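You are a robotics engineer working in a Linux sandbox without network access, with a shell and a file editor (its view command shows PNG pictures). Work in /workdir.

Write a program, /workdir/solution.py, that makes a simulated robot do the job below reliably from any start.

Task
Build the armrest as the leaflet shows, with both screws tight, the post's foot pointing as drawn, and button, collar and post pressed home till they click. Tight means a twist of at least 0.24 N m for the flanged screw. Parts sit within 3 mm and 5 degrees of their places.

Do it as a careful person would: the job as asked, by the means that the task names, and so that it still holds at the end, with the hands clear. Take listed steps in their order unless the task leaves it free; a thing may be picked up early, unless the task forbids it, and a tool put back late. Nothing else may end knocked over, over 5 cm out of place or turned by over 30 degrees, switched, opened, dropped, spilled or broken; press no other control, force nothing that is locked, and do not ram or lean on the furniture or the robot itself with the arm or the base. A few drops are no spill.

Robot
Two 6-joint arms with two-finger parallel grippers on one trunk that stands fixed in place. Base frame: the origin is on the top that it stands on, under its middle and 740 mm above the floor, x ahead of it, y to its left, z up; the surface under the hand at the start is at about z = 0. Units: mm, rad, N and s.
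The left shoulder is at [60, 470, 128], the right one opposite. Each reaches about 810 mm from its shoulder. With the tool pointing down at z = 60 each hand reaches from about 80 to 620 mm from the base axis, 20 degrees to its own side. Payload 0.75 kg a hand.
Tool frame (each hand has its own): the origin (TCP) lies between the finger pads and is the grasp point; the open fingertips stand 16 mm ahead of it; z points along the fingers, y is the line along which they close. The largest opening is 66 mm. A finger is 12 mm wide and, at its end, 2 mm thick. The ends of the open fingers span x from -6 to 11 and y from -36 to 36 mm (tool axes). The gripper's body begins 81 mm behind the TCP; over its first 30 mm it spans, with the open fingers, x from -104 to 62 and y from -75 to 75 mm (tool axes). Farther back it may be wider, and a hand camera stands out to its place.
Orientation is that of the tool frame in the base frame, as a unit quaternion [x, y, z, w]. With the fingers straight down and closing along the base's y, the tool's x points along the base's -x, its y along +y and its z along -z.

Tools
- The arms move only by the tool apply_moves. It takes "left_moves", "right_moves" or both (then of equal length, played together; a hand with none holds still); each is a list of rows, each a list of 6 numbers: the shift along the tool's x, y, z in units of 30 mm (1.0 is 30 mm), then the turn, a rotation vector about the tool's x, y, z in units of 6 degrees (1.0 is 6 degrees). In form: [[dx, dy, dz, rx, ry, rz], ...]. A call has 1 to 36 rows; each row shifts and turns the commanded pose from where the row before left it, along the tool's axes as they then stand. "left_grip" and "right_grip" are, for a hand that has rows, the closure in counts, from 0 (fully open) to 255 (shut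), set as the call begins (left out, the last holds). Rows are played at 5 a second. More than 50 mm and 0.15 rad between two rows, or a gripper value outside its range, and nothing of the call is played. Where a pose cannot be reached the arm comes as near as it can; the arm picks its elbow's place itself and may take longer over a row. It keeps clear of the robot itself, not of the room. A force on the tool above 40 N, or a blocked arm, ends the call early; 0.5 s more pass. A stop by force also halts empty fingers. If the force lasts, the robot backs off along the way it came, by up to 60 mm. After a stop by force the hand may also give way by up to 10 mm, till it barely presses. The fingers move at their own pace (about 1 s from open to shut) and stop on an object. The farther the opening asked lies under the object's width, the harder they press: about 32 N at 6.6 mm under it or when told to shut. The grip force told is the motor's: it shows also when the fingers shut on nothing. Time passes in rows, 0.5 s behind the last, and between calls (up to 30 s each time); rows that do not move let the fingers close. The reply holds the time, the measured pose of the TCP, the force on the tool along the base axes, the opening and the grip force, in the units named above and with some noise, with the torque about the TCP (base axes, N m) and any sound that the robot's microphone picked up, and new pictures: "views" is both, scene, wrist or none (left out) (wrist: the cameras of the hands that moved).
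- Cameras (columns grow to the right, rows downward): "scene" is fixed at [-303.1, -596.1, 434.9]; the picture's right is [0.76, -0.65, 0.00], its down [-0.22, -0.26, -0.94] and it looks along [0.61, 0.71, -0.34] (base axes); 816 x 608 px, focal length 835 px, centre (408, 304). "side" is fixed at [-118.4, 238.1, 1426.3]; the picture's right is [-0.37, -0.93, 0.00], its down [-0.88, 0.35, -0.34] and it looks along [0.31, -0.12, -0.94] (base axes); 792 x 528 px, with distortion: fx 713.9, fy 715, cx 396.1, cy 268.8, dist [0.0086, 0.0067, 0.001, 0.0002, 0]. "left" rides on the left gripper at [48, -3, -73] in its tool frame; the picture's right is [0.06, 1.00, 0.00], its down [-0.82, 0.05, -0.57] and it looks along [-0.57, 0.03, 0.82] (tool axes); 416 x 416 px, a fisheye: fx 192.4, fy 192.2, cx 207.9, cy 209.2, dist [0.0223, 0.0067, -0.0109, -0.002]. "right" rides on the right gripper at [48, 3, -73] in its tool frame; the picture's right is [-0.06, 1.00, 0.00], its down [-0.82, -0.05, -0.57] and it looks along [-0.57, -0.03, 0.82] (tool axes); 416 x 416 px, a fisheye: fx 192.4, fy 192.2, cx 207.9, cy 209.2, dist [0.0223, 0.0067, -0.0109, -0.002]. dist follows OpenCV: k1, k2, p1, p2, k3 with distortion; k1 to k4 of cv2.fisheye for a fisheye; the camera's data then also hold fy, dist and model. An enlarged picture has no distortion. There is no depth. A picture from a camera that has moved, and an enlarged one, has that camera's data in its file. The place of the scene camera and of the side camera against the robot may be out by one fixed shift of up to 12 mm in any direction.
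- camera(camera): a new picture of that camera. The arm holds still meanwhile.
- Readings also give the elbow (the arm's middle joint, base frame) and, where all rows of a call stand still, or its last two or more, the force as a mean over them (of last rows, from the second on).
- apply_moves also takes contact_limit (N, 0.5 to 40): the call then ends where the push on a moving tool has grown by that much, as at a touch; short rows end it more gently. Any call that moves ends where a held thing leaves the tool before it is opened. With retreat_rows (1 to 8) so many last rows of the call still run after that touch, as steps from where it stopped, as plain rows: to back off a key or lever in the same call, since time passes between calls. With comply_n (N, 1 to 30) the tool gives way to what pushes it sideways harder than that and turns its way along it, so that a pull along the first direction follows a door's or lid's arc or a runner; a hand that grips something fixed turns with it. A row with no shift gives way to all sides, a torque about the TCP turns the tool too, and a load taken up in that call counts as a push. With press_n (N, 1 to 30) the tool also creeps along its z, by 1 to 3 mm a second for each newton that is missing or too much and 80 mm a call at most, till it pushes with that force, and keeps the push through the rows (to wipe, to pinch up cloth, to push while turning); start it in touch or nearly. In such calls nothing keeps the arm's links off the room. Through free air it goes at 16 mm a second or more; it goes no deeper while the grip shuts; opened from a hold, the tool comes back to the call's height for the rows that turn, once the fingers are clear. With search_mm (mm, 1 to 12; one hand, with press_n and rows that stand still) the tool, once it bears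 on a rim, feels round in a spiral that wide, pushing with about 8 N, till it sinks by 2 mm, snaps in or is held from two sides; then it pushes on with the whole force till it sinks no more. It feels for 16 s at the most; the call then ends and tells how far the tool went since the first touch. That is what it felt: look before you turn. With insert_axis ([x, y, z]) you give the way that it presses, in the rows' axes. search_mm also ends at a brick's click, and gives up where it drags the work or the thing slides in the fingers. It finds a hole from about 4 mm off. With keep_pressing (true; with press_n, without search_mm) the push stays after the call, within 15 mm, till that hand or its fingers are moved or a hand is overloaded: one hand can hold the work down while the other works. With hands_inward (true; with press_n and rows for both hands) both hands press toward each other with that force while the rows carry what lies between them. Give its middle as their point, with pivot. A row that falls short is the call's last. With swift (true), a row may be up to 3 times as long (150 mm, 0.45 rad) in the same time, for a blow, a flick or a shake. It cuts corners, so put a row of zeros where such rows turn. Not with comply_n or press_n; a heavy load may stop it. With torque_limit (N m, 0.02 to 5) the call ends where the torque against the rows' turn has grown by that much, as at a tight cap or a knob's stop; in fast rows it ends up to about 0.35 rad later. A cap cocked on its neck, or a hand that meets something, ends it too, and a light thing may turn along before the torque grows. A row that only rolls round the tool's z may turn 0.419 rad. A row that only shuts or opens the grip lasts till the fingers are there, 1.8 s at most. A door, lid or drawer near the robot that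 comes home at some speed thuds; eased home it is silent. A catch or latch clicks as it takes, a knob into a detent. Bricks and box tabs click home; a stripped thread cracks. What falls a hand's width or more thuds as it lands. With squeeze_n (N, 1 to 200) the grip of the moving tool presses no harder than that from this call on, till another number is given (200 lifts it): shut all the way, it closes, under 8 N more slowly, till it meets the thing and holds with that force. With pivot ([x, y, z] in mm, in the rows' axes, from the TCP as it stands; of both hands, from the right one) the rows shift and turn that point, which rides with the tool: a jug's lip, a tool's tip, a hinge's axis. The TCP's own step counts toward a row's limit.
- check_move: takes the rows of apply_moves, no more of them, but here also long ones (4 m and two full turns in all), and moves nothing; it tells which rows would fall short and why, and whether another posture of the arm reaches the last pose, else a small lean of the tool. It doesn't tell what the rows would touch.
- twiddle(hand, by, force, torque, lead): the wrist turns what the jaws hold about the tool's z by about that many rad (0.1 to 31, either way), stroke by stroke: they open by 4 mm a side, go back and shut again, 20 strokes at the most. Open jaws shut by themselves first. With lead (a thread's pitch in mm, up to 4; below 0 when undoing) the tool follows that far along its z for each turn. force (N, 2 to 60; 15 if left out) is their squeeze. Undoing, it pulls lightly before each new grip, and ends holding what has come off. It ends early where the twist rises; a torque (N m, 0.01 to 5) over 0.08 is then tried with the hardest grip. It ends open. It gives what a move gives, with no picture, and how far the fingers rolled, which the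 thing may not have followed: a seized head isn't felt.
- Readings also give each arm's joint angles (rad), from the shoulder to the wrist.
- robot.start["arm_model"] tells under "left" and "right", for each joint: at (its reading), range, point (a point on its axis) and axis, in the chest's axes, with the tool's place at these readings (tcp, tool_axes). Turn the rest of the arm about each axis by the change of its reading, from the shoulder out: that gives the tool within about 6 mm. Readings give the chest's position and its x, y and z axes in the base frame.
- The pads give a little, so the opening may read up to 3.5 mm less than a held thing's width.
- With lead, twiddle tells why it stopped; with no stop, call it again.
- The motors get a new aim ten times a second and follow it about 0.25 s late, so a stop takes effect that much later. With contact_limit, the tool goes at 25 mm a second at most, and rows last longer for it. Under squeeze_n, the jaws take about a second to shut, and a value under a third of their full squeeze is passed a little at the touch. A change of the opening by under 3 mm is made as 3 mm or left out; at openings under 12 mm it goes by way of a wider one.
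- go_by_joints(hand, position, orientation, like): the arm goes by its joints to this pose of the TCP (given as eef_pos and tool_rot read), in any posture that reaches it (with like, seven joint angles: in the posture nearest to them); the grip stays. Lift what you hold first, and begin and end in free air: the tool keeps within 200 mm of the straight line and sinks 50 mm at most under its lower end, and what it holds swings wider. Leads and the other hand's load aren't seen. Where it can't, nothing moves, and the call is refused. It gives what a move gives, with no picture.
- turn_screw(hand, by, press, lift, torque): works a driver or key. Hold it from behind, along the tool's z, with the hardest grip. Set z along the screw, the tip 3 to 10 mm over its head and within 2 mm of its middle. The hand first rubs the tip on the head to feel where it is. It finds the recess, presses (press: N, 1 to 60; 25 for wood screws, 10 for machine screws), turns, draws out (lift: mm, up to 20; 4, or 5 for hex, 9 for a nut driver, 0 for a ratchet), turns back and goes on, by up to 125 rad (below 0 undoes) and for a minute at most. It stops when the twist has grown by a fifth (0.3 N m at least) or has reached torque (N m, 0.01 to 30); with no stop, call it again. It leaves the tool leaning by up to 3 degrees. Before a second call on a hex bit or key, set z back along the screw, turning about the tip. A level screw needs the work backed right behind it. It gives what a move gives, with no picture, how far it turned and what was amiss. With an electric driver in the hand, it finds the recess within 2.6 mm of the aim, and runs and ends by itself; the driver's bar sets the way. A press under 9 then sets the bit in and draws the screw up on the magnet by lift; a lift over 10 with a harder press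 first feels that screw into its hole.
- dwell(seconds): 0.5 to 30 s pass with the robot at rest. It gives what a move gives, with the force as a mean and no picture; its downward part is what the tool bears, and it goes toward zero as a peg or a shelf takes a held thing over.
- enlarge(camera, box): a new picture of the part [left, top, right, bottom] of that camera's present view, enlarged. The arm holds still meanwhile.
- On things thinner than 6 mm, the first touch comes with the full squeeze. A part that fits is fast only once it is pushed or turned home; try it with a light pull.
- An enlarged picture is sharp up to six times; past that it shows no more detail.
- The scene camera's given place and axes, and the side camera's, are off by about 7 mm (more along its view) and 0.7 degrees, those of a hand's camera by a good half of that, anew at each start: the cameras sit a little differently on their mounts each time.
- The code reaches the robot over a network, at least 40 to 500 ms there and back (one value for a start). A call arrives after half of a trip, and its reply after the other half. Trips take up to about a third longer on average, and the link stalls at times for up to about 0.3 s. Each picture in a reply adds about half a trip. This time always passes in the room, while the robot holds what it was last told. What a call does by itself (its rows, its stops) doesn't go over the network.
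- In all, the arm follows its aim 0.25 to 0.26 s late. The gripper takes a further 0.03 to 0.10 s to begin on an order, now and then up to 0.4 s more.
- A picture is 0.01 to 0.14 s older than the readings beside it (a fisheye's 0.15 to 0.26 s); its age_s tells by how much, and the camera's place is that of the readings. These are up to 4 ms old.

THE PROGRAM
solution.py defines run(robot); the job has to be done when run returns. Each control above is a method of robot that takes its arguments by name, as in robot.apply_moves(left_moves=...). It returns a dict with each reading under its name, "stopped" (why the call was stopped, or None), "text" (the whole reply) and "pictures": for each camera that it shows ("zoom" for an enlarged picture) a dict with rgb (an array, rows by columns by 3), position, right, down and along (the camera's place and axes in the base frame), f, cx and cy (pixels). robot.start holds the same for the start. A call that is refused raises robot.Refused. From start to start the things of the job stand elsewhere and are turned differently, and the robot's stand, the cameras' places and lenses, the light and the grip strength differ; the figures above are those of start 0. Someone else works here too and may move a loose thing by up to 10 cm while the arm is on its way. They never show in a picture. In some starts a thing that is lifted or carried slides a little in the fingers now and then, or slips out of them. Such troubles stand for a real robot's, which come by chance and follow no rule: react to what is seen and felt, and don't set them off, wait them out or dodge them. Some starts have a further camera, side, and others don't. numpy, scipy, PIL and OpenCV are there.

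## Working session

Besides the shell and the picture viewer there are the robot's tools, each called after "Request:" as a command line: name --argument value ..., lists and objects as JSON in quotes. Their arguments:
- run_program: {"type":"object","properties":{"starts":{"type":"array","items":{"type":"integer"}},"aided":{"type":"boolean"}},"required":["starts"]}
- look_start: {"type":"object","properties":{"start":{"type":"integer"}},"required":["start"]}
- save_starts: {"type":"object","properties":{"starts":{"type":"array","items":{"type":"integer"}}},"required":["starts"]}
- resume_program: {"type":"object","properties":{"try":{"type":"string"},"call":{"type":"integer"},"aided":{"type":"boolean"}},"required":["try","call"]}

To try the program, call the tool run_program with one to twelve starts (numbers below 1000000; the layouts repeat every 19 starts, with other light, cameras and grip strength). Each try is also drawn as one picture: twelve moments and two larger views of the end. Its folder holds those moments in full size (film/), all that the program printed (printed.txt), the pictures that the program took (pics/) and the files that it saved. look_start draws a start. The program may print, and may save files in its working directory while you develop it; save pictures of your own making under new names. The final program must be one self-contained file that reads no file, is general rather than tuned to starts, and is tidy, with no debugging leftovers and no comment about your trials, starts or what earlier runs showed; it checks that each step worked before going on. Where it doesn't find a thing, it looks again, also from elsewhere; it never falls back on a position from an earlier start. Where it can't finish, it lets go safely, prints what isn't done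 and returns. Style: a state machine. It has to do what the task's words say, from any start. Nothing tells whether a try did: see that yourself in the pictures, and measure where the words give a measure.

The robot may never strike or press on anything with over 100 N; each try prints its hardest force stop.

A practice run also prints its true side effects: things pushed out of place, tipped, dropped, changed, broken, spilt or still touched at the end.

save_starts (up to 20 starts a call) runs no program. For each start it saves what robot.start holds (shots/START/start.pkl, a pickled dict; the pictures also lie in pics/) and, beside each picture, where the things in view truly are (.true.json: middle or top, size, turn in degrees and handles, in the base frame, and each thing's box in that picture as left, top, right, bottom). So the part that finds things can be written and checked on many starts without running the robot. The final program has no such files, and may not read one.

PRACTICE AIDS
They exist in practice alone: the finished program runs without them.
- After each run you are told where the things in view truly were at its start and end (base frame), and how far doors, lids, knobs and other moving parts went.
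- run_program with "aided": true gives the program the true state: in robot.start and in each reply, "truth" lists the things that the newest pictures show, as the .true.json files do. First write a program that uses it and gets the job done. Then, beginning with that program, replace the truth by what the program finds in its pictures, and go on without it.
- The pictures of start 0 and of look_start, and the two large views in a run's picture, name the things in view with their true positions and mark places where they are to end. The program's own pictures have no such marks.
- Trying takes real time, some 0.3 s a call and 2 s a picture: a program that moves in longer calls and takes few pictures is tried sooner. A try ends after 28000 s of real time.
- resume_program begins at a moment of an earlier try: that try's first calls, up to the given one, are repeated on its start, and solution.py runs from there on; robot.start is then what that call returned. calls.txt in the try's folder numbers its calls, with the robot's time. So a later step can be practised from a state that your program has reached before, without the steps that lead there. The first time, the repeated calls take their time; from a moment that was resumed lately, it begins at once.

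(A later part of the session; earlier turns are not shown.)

```bash
cd /workdir && cat dev/header.txt dev/m_geom.py dev/m_kin.py dev/m_parts.py
```

```text
"""Builds the armrest of the leaflet with a two-armed robot.

Things are found by colour and measured by fitting their edges in the hand cameras' pictures. The wooden
jig serves as the reference that corrects each arm's readings. `Job`, at the end, is the state machine.
"""
import collections
import contextlib
import enum
import functools
import itertools
import math

import cv2
import numpy as np
from scipy import ndimage, optimize
from scipy.spatial.transform import Rotation

# ---------------------------------------------------------------------------
# Poses: 4 x 4 matrices, millimetres
# ---------------------------------------------------------------------------
EX, EY, EZ = np.eye(3)
DOWN = np.diag([-1.0, 1.0, -1.0])


def vec(*values):
    return np.array(values, float)


def unit(v):
    v = np.asarray(v, float)
    return v / (np.linalg.norm(v, axis=-1, keepdims=True) + 1e-12)


def rot(rotvec):
    return cv2.Rodrigues(np.asarray(rotvec, float))[0]


def rotvec(R):
    return Rotation.from_matrix(R).as_rotvec()


def about(axis, degrees):
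    return rot(unit(axis) * math.radians(degrees))


def pose(p=(0, 0, 0), R=None):
    T = np.eye(4)
    T[:3, 3] = p
    if R is not None:
        T[:3, :3] = R
    return T


def inv(T):
    return pose(-T[:3, :3].T @ T[:3, 3], T[:3, :3].T)


def apply(T, points):
    return np.asarray(points, float) @ T[:3, :3].T + T[:3, 3]


def shifted(T, shift):
    return pose(T[:3, 3] + shift, T[:3, :3])


def nudged(T, twist):
    """T shifted by twist[:3] and turned about its own origin by twist[3:], in the outer axes."""
    return pose(T[:3, 3] + twist[:3], rot(twist[3:]) @ T[:3, :3])


def gap(A, B):
    """The twist that nudges B onto A."""
    return np.r_[A[:3, 3] - B[:3, 3], rotvec(A[:3, :3] @ B[:3, :3].T)]


def apart(A, B):
    """Distance (mm) and angle (degrees) between two poses."""
    d = gap(A, B)
    return np.linalg.norm(d[:3]), math.degrees(np.linalg.norm(d[3:]))


def angle(a, b):
    return math.degrees(math.acos(np.clip(unit(a) @ unit(b), -1, 1)))


def turn_onto(a, b):
    """The smallest rotation that takes direction a to direction b."""
    axis = np.cross(a, b)
    if np.linalg.norm(axis) < 1e-9:
        axis = np.cross(a, EX if abs(unit(a)[0]) < 0.9 else EY)
    return about(axis, angle(a, b))


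def frame(z, y):
    """Axes with this z and with y as near to the given one as can be."""
    z = unit(z)
    x = unit(np.cross(y, z))
    return np.c_[x, np.cross(z, x), z]


def heading(v):
    return math.degrees(math.atan2(v[1], v[0]))


def cross(a, b):
    """np.cross for rows of vectors, without its overhead."""
    return np.stack([a[..., 1] * b[..., 2] - a[..., 2] * b[..., 1],
                     a[..., 2] * b[..., 0] - a[..., 0] * b[..., 2],
                     a[..., 0] * b[..., 1] - a[..., 1] * b[..., 0]], -1)
from m_geom import *


# ---------------------------------------------------------------------------
# Kinematics of one arm: waist, shoulder, elbow, forearm roll, wrist pitch, wrist roll
# ---------------------------------------------------------------------------
def rot_y(a):
    c, s = math.cos(a), math.sin(a)
    return np.array([[c, 0, s], [0, 1, 0], [-s, 0, c]])


def rot_z(a):
    c, s = math.cos(a), math.sin(a)
    return np.array([[c, -s, 0], [s, c, 0], [0, 0, 1]])


def wrapped(a):
    return (a + math.pi) % (2 * math.pi) - math.pi


class Chain:
    """Joint angles are kept right-handed about the links, whichever way the motors count."""
    JOINTS = [0, 1, 3, 4, 5, 6]
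    INWARD = 1.34       # how far the waist turns toward the trunk

    def __init__(self, model, chest):
        points = np.array(model["point"])
        mirror = np.sign(model["axis"][0][2])
        self.signs = vec(mirror, 1, 1, mirror, 1, mirror)
        self.limits = np.sort(np.array(model["range"])[self.JOINTS] * self.signs[:, None], 1)
        self.shoulder = points[1] + chest
        self.limits[0, int(self.shoulder[1] < 0)] = -math.copysign(self.INWARD, self.shoulder[1])
        upper = points[3] - points[1]
        self.upper = np.linalg.norm(upper)
        self.fore = np.linalg.norm(points[5] - points[3])
        self.hand = np.linalg.norm(model["tcp"] - points[5])
        self.crank = math.atan2(math.hypot(upper[0], upper[1]), upper[2]) - model["at"][1]

    def allows(self, q, margin):
        margins = margin * vec(0.3, 1, 1, 1, 1, 1) if margin > 0 else margin
        return bool(np.all((q > self.limits[:, 0] + margins) & (q < self.limits[:, 1] - margins)))

    def links(self, q):
        """Elbow, wrist, the axes of all joints and the tool's pose."""
        base = rot_z(q[0])
        elbow = self.shoulder + self.upper * (base @ rot_y(q[1] + self.crank))[:, 2]
        fore = base @ rot_y(q[1] + q[2])
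        wrist = elbow + self.fore * fore[:, 2]
        rolled = fore @ rot_z(q[3])
        R = rolled @ rot_y(q[4]) @ rot_z(q[5])
        axes = np.array([EZ, base[:, 1], base[:, 1], fore[:, 2], rolled[:, 1], R[:, 2]])
        return elbow, wrist, axes, pose(wrist + self.hand * R[:, 2], R)

    def forward(self, q):
        return self.links(q)[3]

    def jacobian(self, q):
        elbow, wrist, axes, T = self.links(q)
        levers = T[:3, 3] - np.array([self.shoulder, self.shoulder, elbow, wrist, wrist, wrist])
        return np.c_[cross(axes, levers), axes].T

    def solutions(self, T, margin=0.0):
        """The elbow-up joint angles that give this pose."""
        d = T[:3, 3] - self.hand * T[:3, 2] - self.shoulder
        level, far = math.hypot(d[0], d[1]), np.linalg.norm(d)
        if not 120 < far < self.upper + self.fore - 0.5:
            return []
        line = math.atan2(level, d[2])
        lift = math.acos((self.upper ** 2 + far ** 2 - self.fore ** 2) / (2 * self.upper * far))
        drop = math.acos((self.fore ** 2 + far ** 2 - self.upper ** 2) / (2 * self.fore * far))
        waist, shoulder = math.atan2(d[1], d[0]), line - lift - self.crank
        M = (rot_z(waist) @ rot_y(line + drop)).T @ T[:3, :3]
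        pitch = math.acos(np.clip(M[2, 2], -1, 1))
        found = []
        for s in (1, -1):
            q = vec(waist, shoulder, line + drop - shoulder, math.atan2(s * M[1, 2], s * M[0, 2]),
                    s * pitch, math.atan2(s * M[2, 1], -s * M[2, 0]))
            if self.allows(q, margin):
                found.append(q)
        return found

    def inverse(self, T, near, margin=0.0):
        return min(self.solutions(T, margin), key=lambda q: np.abs(q - near).sum(), default=None)
from m_shapes import *


# ---------------------------------------------------------------------------
# The parts: how each can be held, and how it can rest on the bench
# ---------------------------------------------------------------------------
class Grasp:
    """The tool's pose in a part's frame, with the width that the fingers close on."""

    def __init__(self, point, axes, width, bite, cost):
        self.point, self.width, self.cost = vec(*point), width, cost
        self.tool = pose(self.point - axes @ (TIP - bite * EZ), axes)

    def least_cost(self, place):
        """What speaks against this grasp of a part in this place: chiefly how far the tool leans."""
        return self.cost + (math.degrees(math.acos(np.clip(-place[2, :3] @ self.tool[:3, 2], -1, 1))) / 25) ** 2


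def pinches(point, width, bite, tilts, across=(EY, -EY), toward=-EZ, cost=0.0):
    """Grasps whose fingertips pass a point by `bite`, coming along `toward` or tilted from it."""
    return [Grasp(point, frame(about(y, tilt) @ toward, y), width, bite, cost) for y in across for tilt in tilts]


class Kind:
    """What is known of a sort of thing.

    `marks` are points inside it, by the colour that it has there. `rests` are the ways in which it lies still,
    the usual one first, and `topples` those from which it falls into one of them. A large thing is looked
    for at the heights `levels`, and may lean by about `lean` degrees. `pushes` hold the fingertips just over
    its top, and `in_hand` is its shape with the edges stressed that matter while it is held."""

    def __init__(self, name, shape, marks=None, grasps=(), rests=(), turns=1, reversible=False, topples=(), levels=(),
                 lean=1.5, pushes=(), in_hand=None):
        self.name, self.shape, self.marks, self.grasps, self.round = name, shape, marks, grasps, turns > 2
        self.levels, self.lean, self.pushes, self.in_hand = levels, lean, pushes, in_hand or shape
        rims = [(x + r * c, y + r * s, z) for x, y, z0, z1, r0, r1, _ in shape.limbs for z, r in ((z0, r0), (z1, r1))
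                for c, s in ((1, 0), (0, 1), (-1, 0), (0, -1))]
        points = np.r_[shape.rows[:, :3], np.reshape(rims, (-1, 3)), np.zeros((int(not len(shape.rows)), 3))]
        self.points = points[::len(points) // 120 + 1]
        self.middle = (points.min(0) + points.max(0)) / 2
        self.radius = np.linalg.norm(points - self.middle, axis=1).max()
        self.twins = [pose(R=about(EZ, 360 * k / turns)) for k in range(turns)]
        if reversible:
            self.twins += [pose(2 * self.middle[2] * EZ, about(EX, 180)) @ twin for twin in self.twins]
        self.rests, self.topples = ([pose(vec(*-(R @ self.middle)[:2], -(points @ R[2]).min()), R) for R in turned]
                                    for turned in (rests, topples))

    def alike(self, T):
        """All poses that look the same as this one."""
        return [T @ twin for twin in self.twins]

    def nearest(self, T, wanted):
        """The pose that looks the same as T and is turned least from the wanted one."""
        best = max(self.alike(T), key=lambda option: np.sum(option[:3, :3] * wanted[:3, :3]))
        if self.round:
            best[:3, :3] = turn_onto(wanted[:3, 2], best[:3, 2]) @ wanted[:3, :3]
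        return best

    def resting(self, T):
        """The pose near T in which the thing lies flat on a known level, or T if it seems propped."""
        ups = [(rest @ twin)[2, :3] for rest in self.rests for twin in self.twins]
        if self.round:
            ups = [about(EZ, heading(T[2]) - heading(up)) @ up for up in ups]
        up = T[:3, :3] @ max(ups, key=lambda up: up @ T[2, :3])
        middle = apply(T, self.middle)
        flat = pose(middle, turn_onto(up, EZ)) @ pose(-middle) @ T
        drop = min((level - apply(flat, self.points)[:, 2].min() for level in LEVELS), key=abs)
        return shifted(flat, drop * EZ) if abs(drop) < 5 and angle(up, EZ) < (12 if self.radius < 20 else 5.5) else T


class Thing:
    def __init__(self, kind, T=None, fixed=False):
        self.kind, self.T = kind, T
        self.fixed = fixed          # whether it is furniture, or part of the armrest by now
        self.last = None            # where it was before it got lost

    @property
    def middle(self):
        return apply(self.T, self.kind.middle)

    def balls(self):
        return np.c_[apply(self.T, self.kind.points), np.zeros(len(self.kind.points))]

    def lose(self):
        if self.T is not None:
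            self.last, self.T = self.middle, None


def tipped(*degrees, axis=EX):
    return [about(axis, d) for d in degrees]


def lattice(xs, ys, zs):
    return np.stack(np.meshgrid(xs, ys, zs, indexing="ij"), -1).reshape(-1, 3).astype(float)


def hoop(radius, zs, count=6):
    return np.array([about(EZ, 360 * k / count) @ (radius, 0, z) for k in range(count) for z in zs])


STEEP = (0, 10, -10, 20, -20, 30, -30, 40, -40, 48, -48, 60, -60)
ALL_ROUND = STEEP + (75, -75, 90, -90, 105, -105, 120, -120, 135, -135, 150, -150, 180)

PLATE = Kind(
    "plate", strap_shape(2.0, 4, 102, 24), {"pale": lattice((-98, -69, -41, -14, 14, 41, 69, 98), (-18, 18), 2)},
    pinches((0, 0, 2), 48, 3, STEEP[:7], (EY,)) + pinches((0, 0, 2), 48, 0.6, (0,), (EY,), cost=4),
    tipped(0), 2, reversible=True, levels=(22, 0, 12, PAD_TOP, STUD_TOP))
SLEEVE = Kind(
    "sleeve", sleeve_shape(),
    {"dark": np.r_[lattice((-94, -70, -40, 40, 70, 94), (-15, 15), 5), lattice((-19, 19), (-9, 9), (50, 92))]},
    pinches((0, 0, 70), 31.2, 4, STEEP) + pinches((0, 0, 70), 51.2, 4, STEEP[5:], (EX, -EX), cost=3),
    tipped(0, 96, -96), levels=(0, 12, 22, 42, STUD_TOP))
SCREW = Kind(
    "screw", screw_shape(), {"grey": np.r_[hoop(8, [12.5]), lattice(0, 0, (2, 7, 15))]},
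    pinches((0, 0, 12.6), 20, 3.6, STEEP, (EY,)) + pinches((0, 0, 5), 5.7, 2.5, (132, -132), (EY,)),
    tipped(0, 58, 180), 24, topples=tipped(85))
SPRING = Kind(
    "spring", spring_shape(), {"grey": hoop(3.8, (2, 9, 17, 24), 4)},
    pinches((0, 0, 18), 11, 2.5, ALL_ROUND[:17], (EY,)), tipped(0, 90), 24, reversible=True)
BUTTON = Kind(
    "button", button_shape(), {"orange": hoop(11, (3, 19))},
    pinches((0, 0, 12), 27, 4, ALL_ROUND, (EY,)), tipped(0, 180, 90), 24, pushes=pinches((0, 0, 26), 6, 0, STEEP[:7], (EY,)))
COLLAR = Kind(
    "collar", collar_shape(), {"grey": np.r_[lattice((-26, 26), (-15, 0, 15), (3, 15)), lattice((-9, 9), (-16, 16), (3, 15))]},
    pinches((0, 0, 9), 38.4, 4, ALL_ROUND, (EY,)) + pinches((0, 0, 9), 58.4, 4, ALL_ROUND, (EX,), cost=2),
    tipped(0, 180, 90) + tipped(90, axis=EY), 2, lean=3, pushes=pinches((0, 0, 21), 30, 0, STEEP[:7], (EY,)))
POST = Kind(
    "post", post_shape(), {"black": np.r_[lattice((-10, 10), 0, np.linspace(10, 144, 7)), lattice((-12, 12), (25, 50, 76), 152.5)]},
    [grasp for s in (1, -1) for height, tilts, cost in ((122, (-17, -8, -28), 0), (111, (-17, -28), 1.5), (95, (0, 17, -17), 1), (70, (0, 17, -17), 3))
     for grasp in pinches((0, 0, height), 20, 8, tilts, (s * EY,), -s * EX, cost)],
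    tipped(88.5, -88.5, axis=EY) + tipped(95, 180), levels=(0, 14, 40), lean=6, pushes=pinches((0, 0, 159), 24, 0, STEEP[:9], (EX, -EX)))
DRIVING = [grasp for height, bite, cost in ((170, 9, 0), (170, 5, 1), (155, 7, 1.5))
           for grasp in pinches((0, 0, height), 33.2, bite, (-20,), (EY,), -EX, cost)]
DRIVER = Kind(
    "screwdriver", driver_shape(),
    {"yellow": lattice(0, (-7, 7), (108, 116, 190, 196)), "black": lattice(0, (-9, 9), (135, 155, 175)), "grey": lattice(0, 0, (30, 60, 85))},
    DRIVING + [grasp for height, width in ((188, 34), (160, 33), (135, 29), (110, 27))
               for grasp in pinches((0, 0, height), width, 5, (0, 30, -30), (EY,), -EX, 2)],
    tipped(-88.5, axis=EY), 24, levels=(0, 14, 40), in_hand=driver_shape(0.3, 0.6, 1, 4))
LEAFLET = Kind(
    "leaflet", leaflet_shape(),
    {"white": np.r_[lattice(2, np.linspace(-203, 203, 9), 5), lattice(20, (-203, 203), 40)],
     "bench": np.r_[lattice(-9, np.linspace(-203, 203, 9), 0), lattice((0, 15), (-222, 222), 0)]}, rests=tipped(0))
PAD = Kind("pad", studs_shape())
STAND = Kind("stand", stand_shape())
```

```bash
cd /workdir && cat dev/m_plan.py dev/m_cell.py dev/m_move.py
```

```text
from m_hand import *
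from m_parts import *


# ---------------------------------------------------------------------------
# Planning: clearance, routes, and stances for taking and leaving parts
# ---------------------------------------------------------------------------
class Room:
    """The solids that one arm has to keep clear of."""

    def __init__(self, placed, balls=()):
        solids = []
        for shape, T in placed:
            solids += [(apply(T, middle), T[:3, :3], half, False) for middle, half in shape.boxes]
            solids += [(apply(T, (x, y, (z0 + z1) / 2)), T[:3, :3], vec(r, r, (z1 - z0) / 2), True) for x, y, r, z0, z1 in shape.drums]
        solids += [(ball[:3], np.eye(3), np.full(3, ball[3]), True) for ball in balls]
        self.middles, self.axes, self.halves, self.drums = (np.array(column) for column in zip(*solids))

    def distances(self, points, chosen):
        local = np.abs((points[None] - self.middles[chosen, None]) @ self.axes[chosen])
        drums = self.drums[chosen]
        local[drums, :, 0] = np.hypot(local[drums, :, 0], local[drums, :, 1])
        local[drums, :, 1] = 0
        out = local - self.halves[chosen, None]
        return np.linalg.norm(np.maximum(out, 0), axis=2) + np.minimum(out.max(2), 0)

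    def clearance(self, balls, far=60.0):
        """The least distance of any of the balls from any solid, up to `far`."""
        middle = balls[:, :3].mean(0)
        extent = (np.linalg.norm(balls[:, :3] - middle, axis=1) + balls[:, 3]).max()
        near = np.flatnonzero(self.distances(middle[None], slice(None))[:, 0] < extent + far)
        return min(far, (self.distances(balls[:, :3], near) - balls[:, 3]).min()) if len(near) else far


def placed_balls(T, balls):
    return np.c_[apply(T, balls[:, :3]), balls[:, 3]]


def arm_balls(hand, q):
    """Balls along the upper arm and the forearm."""
    q = q + hand.calibration.bend(q)
    elbow, wrist = hand.chain.links(q)[:2]
    shoulder = hand.chain.shoulder
    corner = shoulder + 300 * (rot_z(q[0]) @ rot_y(q[1]))[:, 2]
    centres = np.r_[np.linspace(shoulder, corner, 6), np.linspace(elbow, wrist, 7)]
    return np.c_[centres + hand.calibration.x[9:12], np.full(len(centres), 28.0)]


class Stance:
    """One hand at one grasp of a part in one place: joints there, backed off, and lifted."""
    BACK = 42.0

    def __init__(self, hand, grasp, place, joints, opening, cost):
        self.hand, self.grasp, self.place, self.opening, self.cost = hand, grasp, place, opening, cost
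        self.q, self.backed, self.lifted = joints
        self.T = place @ grasp.tool


class Planner:
    POSTURE = vec(0, 0.3, 1.3, 0, 1.5, 0)

    def __init__(self, cell, hand, thing=None):
        """Plans for this hand, with the thing it is about to move left out of the room."""
        self.cell, self.hand, self.thing = cell, hand, thing
        placed = [(t.kind.shape, t.T) for t in cell.things if t.T is not None and t is not thing and t is not hand.held]
        self.solids = placed + [(cell.jig_shape, cell.jig), (cell.wall_shape, cell.jig)]
        self.room = Room(self.solids)

    def joints(self, T, near=None):
        """Joint angles for a pose in the usual posture, well off the arm's limits."""
        hand = self.hand
        reach = T[:3, 3] - hand.chain.hand * T[:3, 2] - hand.chain.shoulder
        if np.linalg.norm(reach) > 640 or math.hypot(*reach[:2]) < 120 or math.hypot(*(T[:3, 3] - hand.chain.shoulder)[:2]) < 170:
            return None
        q = hand.joints_for(T, self.POSTURE if near is None else near, 0.12)
        if q is None or q[4] < 0.3 or abs(q[3]) > 2.3 or self.stretch(q) > 599:
            return None
        return q

    def stretch(self, q):
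        return np.linalg.norm(self.hand.chain.links(q + self.hand.calibration.bend(q))[1] - self.hand.chain.shoulder)

    def stance(self, grasp, place, lift=30.0, plays=(7, 5, 3.5)):
        """The stance for this grasp and place if the hand has room for it, else None."""
        T = place @ grasp.tool
        if T[2, 2] > (0.1 if T[2, 3] > 50 else -0.5) or abs(T[2, 1]) > 0.52:
            return None
        joints = []
        for goal in (T, T @ pose(-Stance.BACK * EZ), shifted(T, lift * EZ)):
            joints.append(self.joints(goal, joints[0] if joints else None))
            if joints[-1] is None or np.abs(joints[-1] - joints[0]).max() > 1.0:
                return None
        if self.room.clearance(arm_balls(self.hand, joints[0])) < 5:
            return None
        own = Room([(self.thing.kind.shape, place)])
        for play in plays:
            opening = min(Hand.OPEN, round(grasp.width + 2 * play))
            balls = hand_balls(opening)
            margins = np.interp(balls[:, 2], (-80, -20, 16), (7, 3, 1))
            low = placed_balls(T, balls)
            if (low[:, 2] - low[:, 3] - 2 * (margins - 1)).min() < 0.8:
                return None
            balls = np.c_[balls[:, :3], balls[:, 3] + margins]
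            swept = np.vstack([placed_balls(T @ pose(-back * EZ), balls) for back in (0, 12, 28)])
            room = self.room.clearance(swept, 10)
            if room > 0 and own.clearance(swept, 10) > 0:
                stretch = max(self.stretch(q) for q in joints)
                cost = (grasp.least_cost(place) + (max(0, stretch - 560) / 25) ** 2 + (plays[0] - play) / 2
                        + 1.5 * max(0, 1 - room / 8) + max(0, abs(joints[0][5]) - 2.2) + 2 * max(0, 0.7 - joints[0][4]))
                return Stance(self.hand, grasp, place, joints, opening, cost)
        return None

    def cheapest(self, offers, places, **options):
        """The best stance at any of the places, or None. `offers` tells what each grasp costs elsewhere."""
        pairs = [(extra + grasp.least_cost(place), grasp, place) for grasp, extra in offers.items() for place in places]
        best = None
        for least, grasp, place in sorted(pairs, key=lambda pair: pair[0]):
            if best and least > best.cost - 0.05:
                break
            stance = self.stance(grasp, place, **options)
            if stance:
                stance.cost += offers[grasp]
                best = stance if not best or stance.cost < best.cost else best
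        return best

    def stances(self, places, **options):
        """The cheapest stance for each grasp that has one."""
        found = {grasp: self.cheapest({grasp: 0}, places, **options) for grasp in self.thing.kind.grasps}
        return {grasp: stance for grasp, stance in found.items() if stance}

    def vantage(self, point, far, turn, slant=14):
        """Joint angles from which the camera sees a point `slant` off the tool's axis, the hand turned by about `turn`."""
        hand = self.hand
        outward = about(EZ, heading(point - hand.chain.shoulder))
        for lean, swing in sorted(((a, b) for a in (0, 15, 30, 45, -15) for b in (0, 30, -30, 70, -70)), key=lambda o: math.hypot(2 * o[0], o[1])):
            R = outward @ about(EY, -lean) @ about(EZ, turn + swing) @ DOWN
            T = pose(point - R @ (hand.mount[:3, 3] + far * about(EY, -slant) @ EZ), R)
            q = self.joints(T)
            if q is not None and self.margin(q, hand.balls(Hand.OPEN), self.room) > 18:
                return q
        return None

    # -- routes ------------------------------------------------------------
    def margin(self, q, balls, room):
        """Clearance of the hand, its load and the arm; the bench counts half."""
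        moved = placed_balls(self.hand.calibration.forward(q), balls)
        return min(room.clearance(moved, 35), room.clearance(arm_balls(self.hand, q), 35) + 10, (moved[:, 2] - moved[:, 3]).min() / 2)

    def raised(self, q, height):
        """The same pose higher up, drawn in toward the shoulder where the reach asks for it."""
        T = self.hand.calibration.forward(q)
        inward = unit((self.hand.chain.shoulder - T[:3, 3]) * (1, 1, 0))
        for pull in (0, 0.25, 0.5, 0.8):
            found = self.joints(shifted(T, height * (EZ + pull * inward)), q)
            if found is not None and np.abs(found - q).max() < 1.2:
                return found
        return None

    def route(self, goal, opening):
        """Joint angles along a roomy way to the goal, or None."""
        hand, start = self.hand, self.hand.q
        balls = hand.balls(opening)
        other = self.cell.other(hand)
        room = Room(self.solids, np.r_[arm_balls(other, other.q), placed_balls(other.T, hand_balls(66)[-21:])] + (0, 0, 0, 15))
        least = min(8, self.margin(start, balls, room) - 1.5, self.margin(goal, balls, room) - 1.5)
        legs = {}

        def leg(a, b):
            key = a.tobytes() + b.tobytes()
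            if key not in legs:
                length = max(apart(hand.chain.forward(a), hand.chain.forward(b))[0], 200 * np.abs(b - a).max())
                path = np.linspace(a, b, int(length / 14) + 2)[1:]
                cost = length
                for q in path:
                    margin = self.margin(q, balls, room)
                    cost += length / len(path) * 12 * max(0, 1 - margin / 32) ** 2 if margin > least else math.inf
                    if cost == math.inf:
                        break
                legs[key] = (cost, list(path))
            return legs[key]

        def ends(q):
            return [[]] + [[up] for up in (self.raised(q, height) for height in (45, 100, 170)) if up is not None]

        firsts, lasts, best = ends(start), ends(goal), (math.inf, None)
        detours = [[]] + [[self.POSTURE * (0, 1, 1, 1, 1, 0) + (start + goal) / 2 * (1, 0, 0, 0, 0, 1) - (0, back, 0, 0, -back, 0)]
                          for back in (0.1, 0.35, 0.6)]
        for detour in detours:
            for first in firsts:
                for last in lasts:
                    points = [start] + first + detour + last + [goal]
                    cost, path = 25.0 * len(points), []
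                        if cost < best[0]:
                            cost, path = cost + leg(a, b)[0], path + leg(a, b)[1]
                    best = min(best, (cost, path), key=lambda option: option[0])
            if best[1] is not None:
                break
        return best[1]
from m_plan import *


# ---------------------------------------------------------------------------
# The bench: the jig, the things on it and both hands
# ---------------------------------------------------------------------------
class Cell:
    def __init__(self, robot):
        self.robot = robot
        self.lens = {side: View(robot.start["pictures"][side]) for side in ("left", "right")}
        self.hands = [Hand(self, side) for side in ("left", "right")]
        self.jig_shape, self.jig_spots, self.wall_shape = jig_shape(), jig_spots_shape(), wall_shape()
        self.jig = None
        self.pad, self.leaflet = Thing(PAD, fixed=True), Thing(LEAFLET, fixed=True)
        self.plate, self.driver, self.sleeve, self.post = Thing(PLATE), Thing(DRIVER), Thing(SLEEVE), Thing(POST)
        self.screws = [Thing(SCREW), Thing(SCREW)]
        self.spring, self.button, self.collar = Thing(SPRING), Thing(BUTTON), Thing(COLLAR)
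        self.things = [Thing(STAND, np.eye(4), fixed=True), self.pad, self.leaflet, self.plate, self.driver, self.sleeve,
                       self.post, *self.screws, self.spring, self.button, self.collar]
        self.heard = []
        self.home = None        # where the screwdriver lay when it was first taken

    def call(self, control, **arguments):
        try:
            reply = getattr(self.robot, control)(**arguments)
        except self.robot.Refused as refusal:
            raise Trouble(f"{control} was refused: {refusal}") from refusal
        if "left_eef_pos" in reply:
            for hand in self.hands:
                hand.read(reply)
        if "heard" in reply:
            self.heard.append(str(reply["heard"]))
        return reply

    def other(self, hand):
        return self.hands[1 - self.hands.index(hand)]

    def where(self, thing):
        for hand in self.hands:
            if hand.held is thing:
                return hand.T @ hand.hold
        return thing.T

    def screens(self, skip=None):
        """What may hide an edge."""
        found = [(t.kind.shape, self.where(t), 1.0) for t in self.things if t is not skip and t.T is not None]
        return found if skip is self.jig_shape else found + [(self.jig_shape, self.jig, -0.6)]

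    def sight_jig(self, hand):
        """Corrects the hand's calibration by the jig as its present pictures show it."""
        T, others = hand.T, self.screens(self.jig_shape)
        lever = carried(self.jig[:3, 3] - T[:3, 3])
        doubt = lever @ hand.calibration.doubt(hand.q) @ lever.T
        prior = np.linalg.inv(4 * doubt)
        sure = math.degrees(math.sqrt(np.trace(doubt[3:, 3:]))) < 0.9
        views = sorted(hand.views, key=lambda v: v.f)
        start = self.jig
        if not sure:
            start = search_shape(views[0], self.jig_shape, start, 36, others, turns=range(-8, 9, 2))[1]
            fits = []
            for tip in ((0, 0), (2.5, 0), (-2.5, 0), (0, 2.5), (0, -2.5)):
                tipped = nudged(start, np.r_[0, 0, 0, np.radians(tip), 0])
                fits.append(fit_shape(views[:1], self.jig_shape, tipped, prior, others, (5, 4, 3, 2), self.jig))
            start = max(fits, key=lambda f: f.share - 0.3 * f.rms).T
        else:
            start = fit_shape(views[:1], self.jig_shape, start, prior, others, (3, 2), self.jig).T
        fit = fit_shape(views, self.jig_shape, start, prior, others, (4, 2.5, 2), self.jig)
        if fit.share < 0.55 or fit.count < 80:
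            return fit
        information = np.linalg.inv(fit.cov) - prior + spread(100, 30)
        error = np.linalg.solve(information, np.linalg.inv(fit.cov) @ gap(fit.T, self.jig))
        error = np.where(np.abs(error) < 2 * np.abs(gap(fit.T, self.jig)) + 1e-3, error, gap(fit.T, self.jig))
        back = np.linalg.inv(lever)
        hand.calibration.learn(hand.q, self.jig @ inv(nudged(self.jig, error)) @ T, 2 * back @ np.linalg.inv(information) @ back.T)
        hand.refresh()
        return fit
from m_find import *


# ---------------------------------------------------------------------------
# Going places and looking
# ---------------------------------------------------------------------------
class Mover(Cell):
    PARKED = {"left": pose((340, 380, 250), about(EZ, -20) @ DOWN), "right": pose((300, -430, 250), about(EZ, 20) @ DOWN)}

    def park(self, hand):
        if apart(hand.T, self.PARKED[hand.side])[0] > 40:
            self.drive(hand, hand.joints_for(self.PARKED[hand.side], Planner.POSTURE))

    def drive(self, hand, goal, opening=None):
        path = Planner(self, hand).route(goal, max(hand.opening, opening or 0))
        if path is None:
            raise Trouble(f"no free way for the {hand.side} hand")
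        hand.take_aim()
        hand.glide(path, 28 if hand.held else 42, opening=opening)

    def travel(self, hand, goal, opening=None):
        self.park(self.other(hand))
        self.drive(hand, goal, opening)

    def retreat(self, hand):
        """Lifts the hand, and what it holds, out of whatever it stands in."""
        planner = Planner(self, hand)
        for _ in range(7):
            if planner.margin(hand.q, hand.balls(hand.opening), planner.room) > 9:
                return
            path = None
            if hand.q[4] > 0.25:
                path = None if hand.held else hand.line(hand.T @ pose(-25 * EZ))
                path = path or hand.line(shifted(hand.T, 25 * EZ))
            hand.glide(path or [hand.sunk(-25, TIP)], 7, free=False)

    def look(self, hand, *spots):
        """A wide picture and close ones of (point, radius); the jig in them corrects the hand."""
        hand.pause()
        hand.picture()
        for point, radius in spots:
            hand.picture(point, radius)
        return self.sight_jig(hand)

    def glance(self, point, far, turn, slant=14, hands=None):
        """Looks at a point with the nearest hand that can; tells which one did."""
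        for hand in hands or sorted(self.hands, key=lambda hand: np.linalg.norm(point - hand.chain.shoulder)):
            q = Planner(self, hand).vantage(point, far, turn if hand.side == "right" else -turn, slant)
            if q is not None:
                self.travel(hand, q, Hand.OPEN)
                self.look(hand, (point, 45) if far < 220 else (apply(self.jig, (-20, 0, 10)), 170))
                return hand
        return None

    def sight(self, view, skip=None):
        """The picture sorted by colour, with all known things in it accounted for."""
        sight = Sight(view)
        sight.explain(self.jig_shape, self.jig, self.jig_spots)
        for thing in self.things:
            if thing.T is not None and thing is not skip:
                sight.explain(thing.kind.shape, self.where(thing))
        sight.sort((50, -500), self.jig[:2, 3] + (140 if self.leaflet.T is None else 330, 560))
        return sight

    def match(self, hand, thing, centre, prior):
        """Fits a thing to the hand's closest pictures."""
        views = sorted(hand.views, key=lambda view: view.f)[-1 - (thing.kind.radius > 40):]
        return best_fit(views, thing.kind.in_hand if thing is hand.held else thing.kind.shape, centre, prior, self.screens(thing))

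    def refit(self, hand, thing, slack=1.5):
        """Measures a part of the armrest in the hand's present pictures, if they show enough of it."""
        fit = self.match(hand, thing, thing.T, spread((slack, slack, 0.1), (0.05, 0.05, slack / 3)))
        self.note("refit", hand, thing, fit)
        if fit.share > 0.5 and fit.count > 40:
            thing.T = fit.T
        return thing.T is fit.T
```

```bash
cd /workdir && cat dev/m_stock.py dev/m_skill.py
```

```text
from m_move import *


# ---------------------------------------------------------------------------
# Taking stock: finding the jig, the leaflet and every loose thing
# ---------------------------------------------------------------------------
class Finder(Mover):
    # Rounds of points to look at from afar, in the jig's frame, each with the hand's turn.
    OUTLOOKS = ([(-170, -130, 15), (130, -140, 70), (-170, 130, 15), (130, 140, 70)],
                [(0, -330, 40), (150, -20, 40), (-200, -260, -30), (-190, 0, 60), (0, 330, 40)])

    def find_fixtures(self, pictures):
        """Lays the jig's frame by the given pictures, then ties both hands to it. Returns their wide views."""
        fits = {name: find_jig(View(picture), self.jig_shape) for name, picture in pictures.items()}
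        fits = {name: fit for name, fit in fits.items() if fit.share > 0.5}
        if self.jig is None:
            if not fits:
                raise Trouble("the pad is not to be seen")
            yaw = np.average([heading(fit.T[:3, 0]) for fit in fits.values()], weights=[1 if name in self.lens else 20 for name in fits])
            self.jig = pose(np.mean([fit.p for fit in fits.values()], 0) * (1, 1, 0), about(EZ, yaw))
            self.pad.T = self.jig.copy()
        for hand in self.hands:
            hand.pause(opening=Hand.OPEN)
            hand.calibrate_mount()
            self.look(hand, (apply(self.jig, (-20, 0, 10)), 170))
        views = [hand.views[0] for hand in self.hands]
        self.find_leaflet(views)
        return views

    def find_leaflet(self, views):
        """The leaflet's stand is the one tall thing near the work."""
        self.leaflet.T = None
        sights = [self.sight(view) for view in views]
        places = level_grid(self.jig[0, 3] + np.arange(90, 280, 5), np.arange(-520, 100, 5), 0).reshape(-1, 3)
        for T in propose(sights, LEAFLET, LEAFLET.rests[0], places, range(-20, 21, 2))[:1]:
            fit = fit_shape(views, LEAFLET.shape, T, spread((8, 8, 0.5), (0.3, 0.3, 3)), self.screens(), (8, 5, 3))
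            self.note("leaflet", None, fit.p, fit.share, likeness(sights, LEAFLET.marks, fit.T[:3, :3], fit.p[None])[0])
            if likeness(sights, LEAFLET.marks, fit.T[:3, :3], fit.p[None])[0] > 0.5:
                self.leaflet.T = fit.T
                return
        raise Trouble("the leaflet is not to be seen")

    def missing(self):
        return [thing for thing in self.things if thing.T is None]

    def search(self, views=()):
        """Looks for all missing things: first where they last were, then all over the bench."""
        views, tried = list(views), []
        rounds = [[(thing.last * (1, 1, 0), turn) for thing in self.missing() if thing.last is not None for turn in (10, 80)]]
        rounds += [[(apply(self.jig, (x, y, 0)), turn) for x, y, turn in outlooks] for outlooks in self.OUTLOOKS]
        for outlooks in rounds:
            if outlooks and self.missing():
                for point, turn in outlooks:
                    hand = self.glance(point, 290, turn)
                    views += hand.views[:1] if hand else []
                for thing in self.missing():
                    if thing.kind.levels and views:
                        self.spot_large(thing, views)
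                self.spot_small(views, tried)

    def spot_large(self, thing, views):
        sights, best = [self.sight(view) for view in views], Fit(np.eye(4))
        for k, level in enumerate(thing.kind.levels):
            if best.score < (1.6 if k == 1 else 1.3):
                places = level_grid(np.arange(60, 720, 6), np.arange(-500, 560, 6), level).reshape(-1, 3)
                best = max(recognise(sights, thing.kind, places, self.screens()) + [best], key=lambda fit: fit.score)
        self.note("large", None, thing, best)
        if best.score > 1.1:
            thing.T = thing.kind.resting(best.T)

    def spot_small(self, views, tried):
        """Goes to the patches that most views agree on and sees what they are."""
        for _ in range(9):
            if all(thing.kind.levels for thing in self.missing()):
                return
            patches = [(*middle, min(1, area / 120), k) for k, view in enumerate(views)
                       for middle, area in self.sight(view).patches()
                       if area < 6000 and all(np.linalg.norm(middle - spot) > 24 for spot in tried)]
            if not patches:
                return
            points, weights, owners = np.split(np.array(patches), (3, 4), 1)
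            near = (np.linalg.norm(points[:, None] - points, axis=2) < 20) * weights.T
            support = sum((near * (owners.T == k)).max(1) for k in range(len(views)))
            if support.max() < 0.6:
                return
            tried.append(np.average(points, 0, near[support.argmax()]))
            self.examine(tried[-1], views, min(support.max(), 4))

    def examine(self, spot, views, support):
        """Tells from close by, and if need be from several sides, which small part lies at a spot, and how."""
        loose = [thing for thing in self.things if not thing.fixed and not thing.kind.levels]
        places = footings(self.jig_shape, self.jig, spot, 34, 2)
        for thing in (self.plate, self.sleeve):
            if thing.fixed:
                tops = footings(thing.kind.shape, thing.T, spot, 34, 2)
                places = np.r_[places, tops[tops[:, 2] > 0]]
        sights, options, ranked = [], [], []
        for turn in (70, -10, 130):
            hand = self.glance(spot, 190, turn, 28)
            if hand is None:
                continue
            views.append(hand.views[0])
            sights.append(self.sight(hand.views[-1]))
            for kind in dict.fromkeys(thing.kind for thing in loose):
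                fits = recognise(sights[-1:], kind, places, self.screens(), range(0, 360, 15))
                options += [(kind, rest, fit.T) for rest, fit in enumerate(fits) if fit.score > 0.45]
            ranked = sorted(((self.weigh(sights, kind, T) + 0.15 * (rest == 0), kind.name, rest, k)
                             for k, (kind, rest, T) in enumerate(options)), reverse=True)
            self.note("examine", hand, spot, support, [(name, rest, round(score, 2)) for score, name, rest, _ in ranked[:4]], [(options[k][0], options[k][2]) for *_, k in ranked[:1]])
            if not ranked or ranked[0][0] < 0.6:
                return
            rival = next((option[0] for option in ranked if option[1:3] != ranked[0][1:3]), 0)
            if ranked[0][0] > 1.9 - 0.5 * len(sights) and ranked[0][0] - rival > 0.35 / len(sights) ** 2:
                break
        if ranked and ranked[0][0] + 0.15 * support > 1.3:
            kind, _, T = options[ranked[0][3]]
            thing = min((thing for thing in loose if thing.kind is kind),
                        key=lambda thing: -1 if thing.T is None else np.linalg.norm(thing.middle - spot))
            if thing.T is None or ranked[0][0] > 1.6:
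                thing.T = T

    def weigh(self, sights, kind, T):
        """The mean score of a pose over pictures that may each be a little off."""
        prior = spread((2.5, 2.5, 1), (kind.lean, kind.lean, 4))
        fits = [fit_shape([sight.view], kind.shape, T, prior, self.screens(), (9, 6, 4, 2.5)) for sight in sights]
        return np.mean([scored([sight], kind, fit).score for sight, fit in zip(sights, fits)])

    def find_studs(self):
        """Measures just where the pad's studs stand."""
        hand = self.glance(apply(self.pad.T, (0, 0, STUD_TOP)), 210, 20)
        if hand is None:
            raise Trouble("no hand can look at the pad")
        for y in (STUD, -STUD):
            hand.picture(apply(self.pad.T, (0, y, 45)), 18)
        if not self.refit(hand, self.pad, 2.5):
            raise Trouble("the pad's studs are not to be seen")
from m_stock import *


# ---------------------------------------------------------------------------
# Handling: taking a part, turning it over if need be, putting it down
# ---------------------------------------------------------------------------
class Handler(Finder):
    SNUG = (4, 2.5)         # how far each finger opens where a part is let go

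    def inspect(self, hand, thing):
        """Measures a loose thing from where the hand stands; tells whether it is still there."""
        kind = thing.kind
        self.look(hand, (thing.middle, kind.radius + 16))
        prior = spread((8, 8, 0.7 * kind.lean), (kind.lean, kind.lean, 8), offset=thing.middle - thing.T[:3, 3])
        fit = scored([self.sight(hand.views[-1], thing)], kind, self.match(hand, thing, kind.resting(thing.T), prior))
        self.note("inspect", hand, thing, fit)
        if fit.score > 0.75:
            thing.T = fit.T
        else:
            thing.lose()
        return thing.T is not None

    def measure_hold(self, hand):
        """Measures how the part sits in the fingers, from the present pictures; it may have slid or swung."""
        T, thing = hand.T, hand.held
        place, pinch = T @ hand.hold, apply(T @ hand.hold, hand.source.grasp.point)
        lever = pinch - place[:3, 3]
        prior = spread((2, 0.8, 2), (2, 5, 2), T[:3, :3], lever) + hand.felt * spread((99, 99, 0.3), 99)
        fit = self.match(hand, thing, place, prior)
        if fit.share < 0.6:
            prior = spread((4, 0.8, 4), (3, 9, 3), T[:3, :3], lever)
            for swing in (0, 20, -20):
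                other = self.match(hand, thing, pose(pinch, about(T[:3, 1], swing)) @ pose(-pinch) @ place, prior)
                fit = other if other.share > fit.share + 0.12 and other.count > 0.8 * fit.count else fit
        self.note("hold", hand, thing, fit)
        if fit.share > 0.35:
            hand.hold = inv(T) @ fit.T
        return fit.share > 0.35

    def tool_for(self, hand, place):
        """The tool's pose that puts the held part at a place."""
        return hand.held.kind.nearest(place, hand.T @ hand.hold) @ inv(hand.hold)

    # -- taking --------------------------------------------------------------
    def fetch(self, thing, offers):
        """Takes a thing with one of the grasps that `offers` lists, with their costs, for each hand."""
        for _ in range(7):
            if thing.T is None:
                self.search()
            if thing.T is None:
                if not self.move_aside(self.post):
                    raise Trouble(f"the {thing.kind.name} is nowhere to be seen")
                continue
            take = self.best_take(thing, thing.T, offers)
            if take is None:
                self.rearrange(thing, offers)
            elif self.pick(thing, take):
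                return take.hand
        raise Trouble(f"the {thing.kind.name} could not be taken")

    def best_take(self, thing, place, offers, **options):
        takes = [Planner(self, hand, thing).cheapest(costs, thing.kind.alike(place), **options) for hand, costs in offers.items()]
        return min((take for take in takes if take), key=lambda take: take.cost, default=None)

    def pick(self, thing, stance):
        """Tells whether the thing is in the hand; if not, where it lies has been measured anew."""
        hand, grasp = stance.hand, stance.grasp
        self.note("pick", hand, thing.kind.name, grasp.width, angle(stance.T[:3, 2], -EZ), stance.cost, stance.opening)
        self.travel(hand, stance.backed, stance.opening)
        if not self.inspect(hand, thing):
            return False
        place = thing.kind.nearest(thing.T, stance.place)
        T = place @ grasp.tool
        far, turn = apart(T, stance.T)
        if far > 12 or turn > 12 or (max(far, turn) > 3 and not Planner(self, hand, thing).stance(grasp, place)):
            return False
        hand.move(T @ pose(-16 * EZ))
        hand.settle(T @ pose(-16 * EZ), TIP, 1.8, 2, within=4)
        hand.move(T, 6)
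        hand.settle(T, TIP, 1.0, 1.5, within=1.0)
        hold = inv(hand.T) @ place
        self.note("at grasp", hand, gap(hand.T @ pose(TIP), T @ pose(TIP))[:3], hand.force)
        hand.pause(opening=0, squeeze_n=200)
        hand.pause()
        self.note("closed", hand, hand.opening, hand.squeeze, grasp.width)
        if abs(hand.opening - grasp.width + 1.5) > 4:
            hand.pause(opening=stance.opening)
            hand.back_off(Stance.BACK)
            thing.lose()
            return False
        stance.place, stance.T = place, T
        if thing is self.driver and self.home is None:
            self.home = place
        hand.held, hand.hold, hand.source, hand.felt = thing, shifted(hold, -apply(hold, grasp.point)[1] * EY), stance, False
        hand.move(shifted(hand.T, 28 * EZ), 8)
        if not self.still_holds(hand):
            raise Trouble(f"the {thing.kind.name} slipped out of the fingers")
        return True

    def still_holds(self, hand):
        """Whether the fingers still have their part; if not, it counts as lost."""
        if hand.held and hand.opening < 2:
            hand.held.T = self.where(hand.held)
            hand.held.lose()
            hand.held = None
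        return hand.held is not None

    # -- putting down ----------------------------------------------------------
    def release(self, hand, opening):
        hand.held.T, hand.held = self.where(hand.held), None
        hand.pause(opening=opening)
        hand.back_off(Stance.BACK)

    def put(self, stance):
        """Sets the held thing down gently in this stance."""
        hand, thing = stance.hand, stance.hand.held
        self.travel(hand, stance.lifted)
        self.look(hand, (apply(self.where(thing), thing.kind.middle), thing.kind.radius + 14))
        self.measure_hold(hand)
        T = self.tool_for(hand, stance.place)
        fingers = placed_balls(T, hand_balls(stance.opening))
        T = shifted(T, max(0, 1 - (fingers[:, 2] - fingers[:, 3]).min()) * EZ)
        if max(apart(T, stance.T)) > 30 or hand.line(shifted(T, 8 * EZ)) is None or hand.joints_for(T) is None:
            T = stance.T
        hand.move(hand.over(T, TIP, 9), 6)
        hand.lower(apply(T, TIP)[2], TIP, 5)
        self.note("put", hand, thing.kind.name, apply(hand.T, TIP) - apply(T, TIP), hand.force)
        self.release(hand, stance.opening)
        thing.lose()

    def let_go(self, hand):
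        """The last resort: lowers the held thing where the hand is till it touches, and opens."""
        thing = hand.held
        for _ in range(30):
            if not hand.touching and apply(self.where(thing), thing.kind.points)[:, 2].min() > 1:
                hand.glide([hand.sunk(8, TIP)], 4, free=False)
        self.release(hand, hand.opening + 9)
        thing.lose()

    def free_spots(self, thing, shun=None):
        """Roomy spots on the bench, the handiest first, and none near the thing to shun."""
        room = Planner(self, self.hands[0], thing).room
        grid = level_grid(np.arange(140, 500, 15), np.arange(-420, 421, 15), 0).reshape(-1, 3)
        free = room.distances(grid + 10 * EZ, slice(None)).min(0)
        reach = np.min([np.linalg.norm(grid - hand.chain.shoulder, axis=1) for hand in self.hands], 0)
        worth = np.minimum(free, thing.kind.radius + 45) - 0.06 * np.linalg.norm(grid - thing.middle, axis=1)
        worth[(free < 0.4 * thing.kind.radius + 22) | (reach < 260) | (reach > 540)] = -np.inf
        if shun:
            worth[np.linalg.norm(grid - shun.middle, axis=1) < thing.kind.radius + shun.kind.radius + 70] = -np.inf
        for _ in range(10):
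            if np.isfinite(worth.max()):
                spot = grid[worth.argmax()]
                worth[np.linalg.norm(grid - spot, axis=1) < 70] = -np.inf
                yield spot

    def placings(self, thing, spot):
        """The poses in which a thing can be let go on a spot, each with the pose that it then rests in."""
        kind, room = thing.kind, Planner(self, self.hands[0], thing).room
        for start in kind.rests + kind.topples:
            rest = max(kind.rests, key=lambda rest: np.sum(rest[:3, :3] * start[:3, :3]))
            for yaw in [0] if kind.round and abs(start[2, 2]) > 0.99 else range(0, 360, 30):
                spin = pose(spot, about(EZ, yaw))
                if room.clearance(Thing(kind, spin @ start).balls(), 20) > 12:
                    yield spin @ start, spin @ rest

    def plan_shift(self, thing, offers=None, shun=None):
        """Stances that take a thing to a free spot; with `offers`, so that one of those grasps then suits it."""
        planners = [Planner(self, hand, thing) for hand in self.hands]
        takes = {planner: planner.stances(thing.kind.alike(thing.T)) for planner in planners}
        plans = []
        for count, spot in enumerate(self.free_spots(thing, shun) if any(takes.values()) else ()):
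            for place, rest in self.placings(thing, spot):
                puts = [(planner.cheapest({grasp: take.cost for grasp, take in found.items()}, thing.kind.alike(place), plays=self.SNUG), found)
                        for planner, found in takes.items()]
                for put, found in puts:
                    onward = put and (self.best_take(thing, rest, offers) if offers else put)
                    if onward:
                        plans.append((put.cost + onward.cost + count / 2, found[put.grasp], put))
            if plans and count >= 3:
                break
        return min(plans, key=lambda plan: plan[0])[1:] if plans else None

    def shift(self, thing, plan):
        """Carries out such a plan. Things that lay close may have been propped, so they are looked for anew."""
        take, put = plan
        if self.pick(thing, take):
            near = Room([(thing.kind.shape, take.place)])
            self.put(put)
            for other in self.things:
                if not other.fixed and other.T is not None and near.clearance(other.balls()) < 4:
                    other.lose()
            self.search()

    def move_aside(self, thing, shun=None):
        """Tells whether there was a way to take a thing elsewhere."""
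        plan = None if thing.fixed or thing.T is None else self.plan_shift(thing, shun=shun)
        if plan:
            self.shift(thing, plan)
        return plan is not None

    def hinders(self, other, thing):
        """Whether a thing could be taken somehow if the other were not there."""
        T, other.T = other.T, None
        free = self.best_take(thing, thing.T, {hand: dict.fromkeys(thing.kind.grasps, 0) for hand in self.hands})
        other.T = T
        return free is not None

    def rearrange(self, thing, offers):
        """Lays a thing so that it can be taken as needed, or clears away the part that is in the way."""
        plan = self.plan_shift(thing, offers)
        if plan:
            return self.shift(thing, plan)
        gaps = {other: Room([(other.kind.shape, other.T)]).clearance(thing.balls(), 90)
                for other in self.things if other is not thing and not other.fixed and other.T is not None}
        for other in sorted(gaps, key=gaps.get):
            if gaps[other] < 80 and (gaps[other] < 4 or self.hinders(other, thing)) and self.move_aside(other, thing):
                return None
        if not self.move_aside(thing):
            raise Trouble(f"no hand can take the {thing.kind.name} as it lies")
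        return None

    def homes(self):
        """Poses that count as the screwdriver's place, in groups, the nearest first."""
        for far in (0, 12, 25):
            yield [T for way in range(0, 360, 45 if far else 360) for T in DRIVER.alike(shifted(self.home, far * about(EZ, way) @ EX))]

    def put_back(self, hand):
        """Sets the held thing down: the screwdriver in its place, a part where it was taken or on a free spot."""
        thing, stance = hand.held, hand.source
        if thing is self.driver:
            groups = self.homes()
        elif apply(stance.place, thing.kind.points)[:, 2].min() > 30:
            groups = ([T for place, _ in self.placings(thing, spot) for T in thing.kind.alike(place)] for spot in self.free_spots(thing))
        else:
            groups = ()
        puts = (Planner(self, hand, thing).cheapest({stance.grasp: 0}, places, plays=self.SNUG) for places in groups)
        self.put(next((put for put in puts if put), stance))
```

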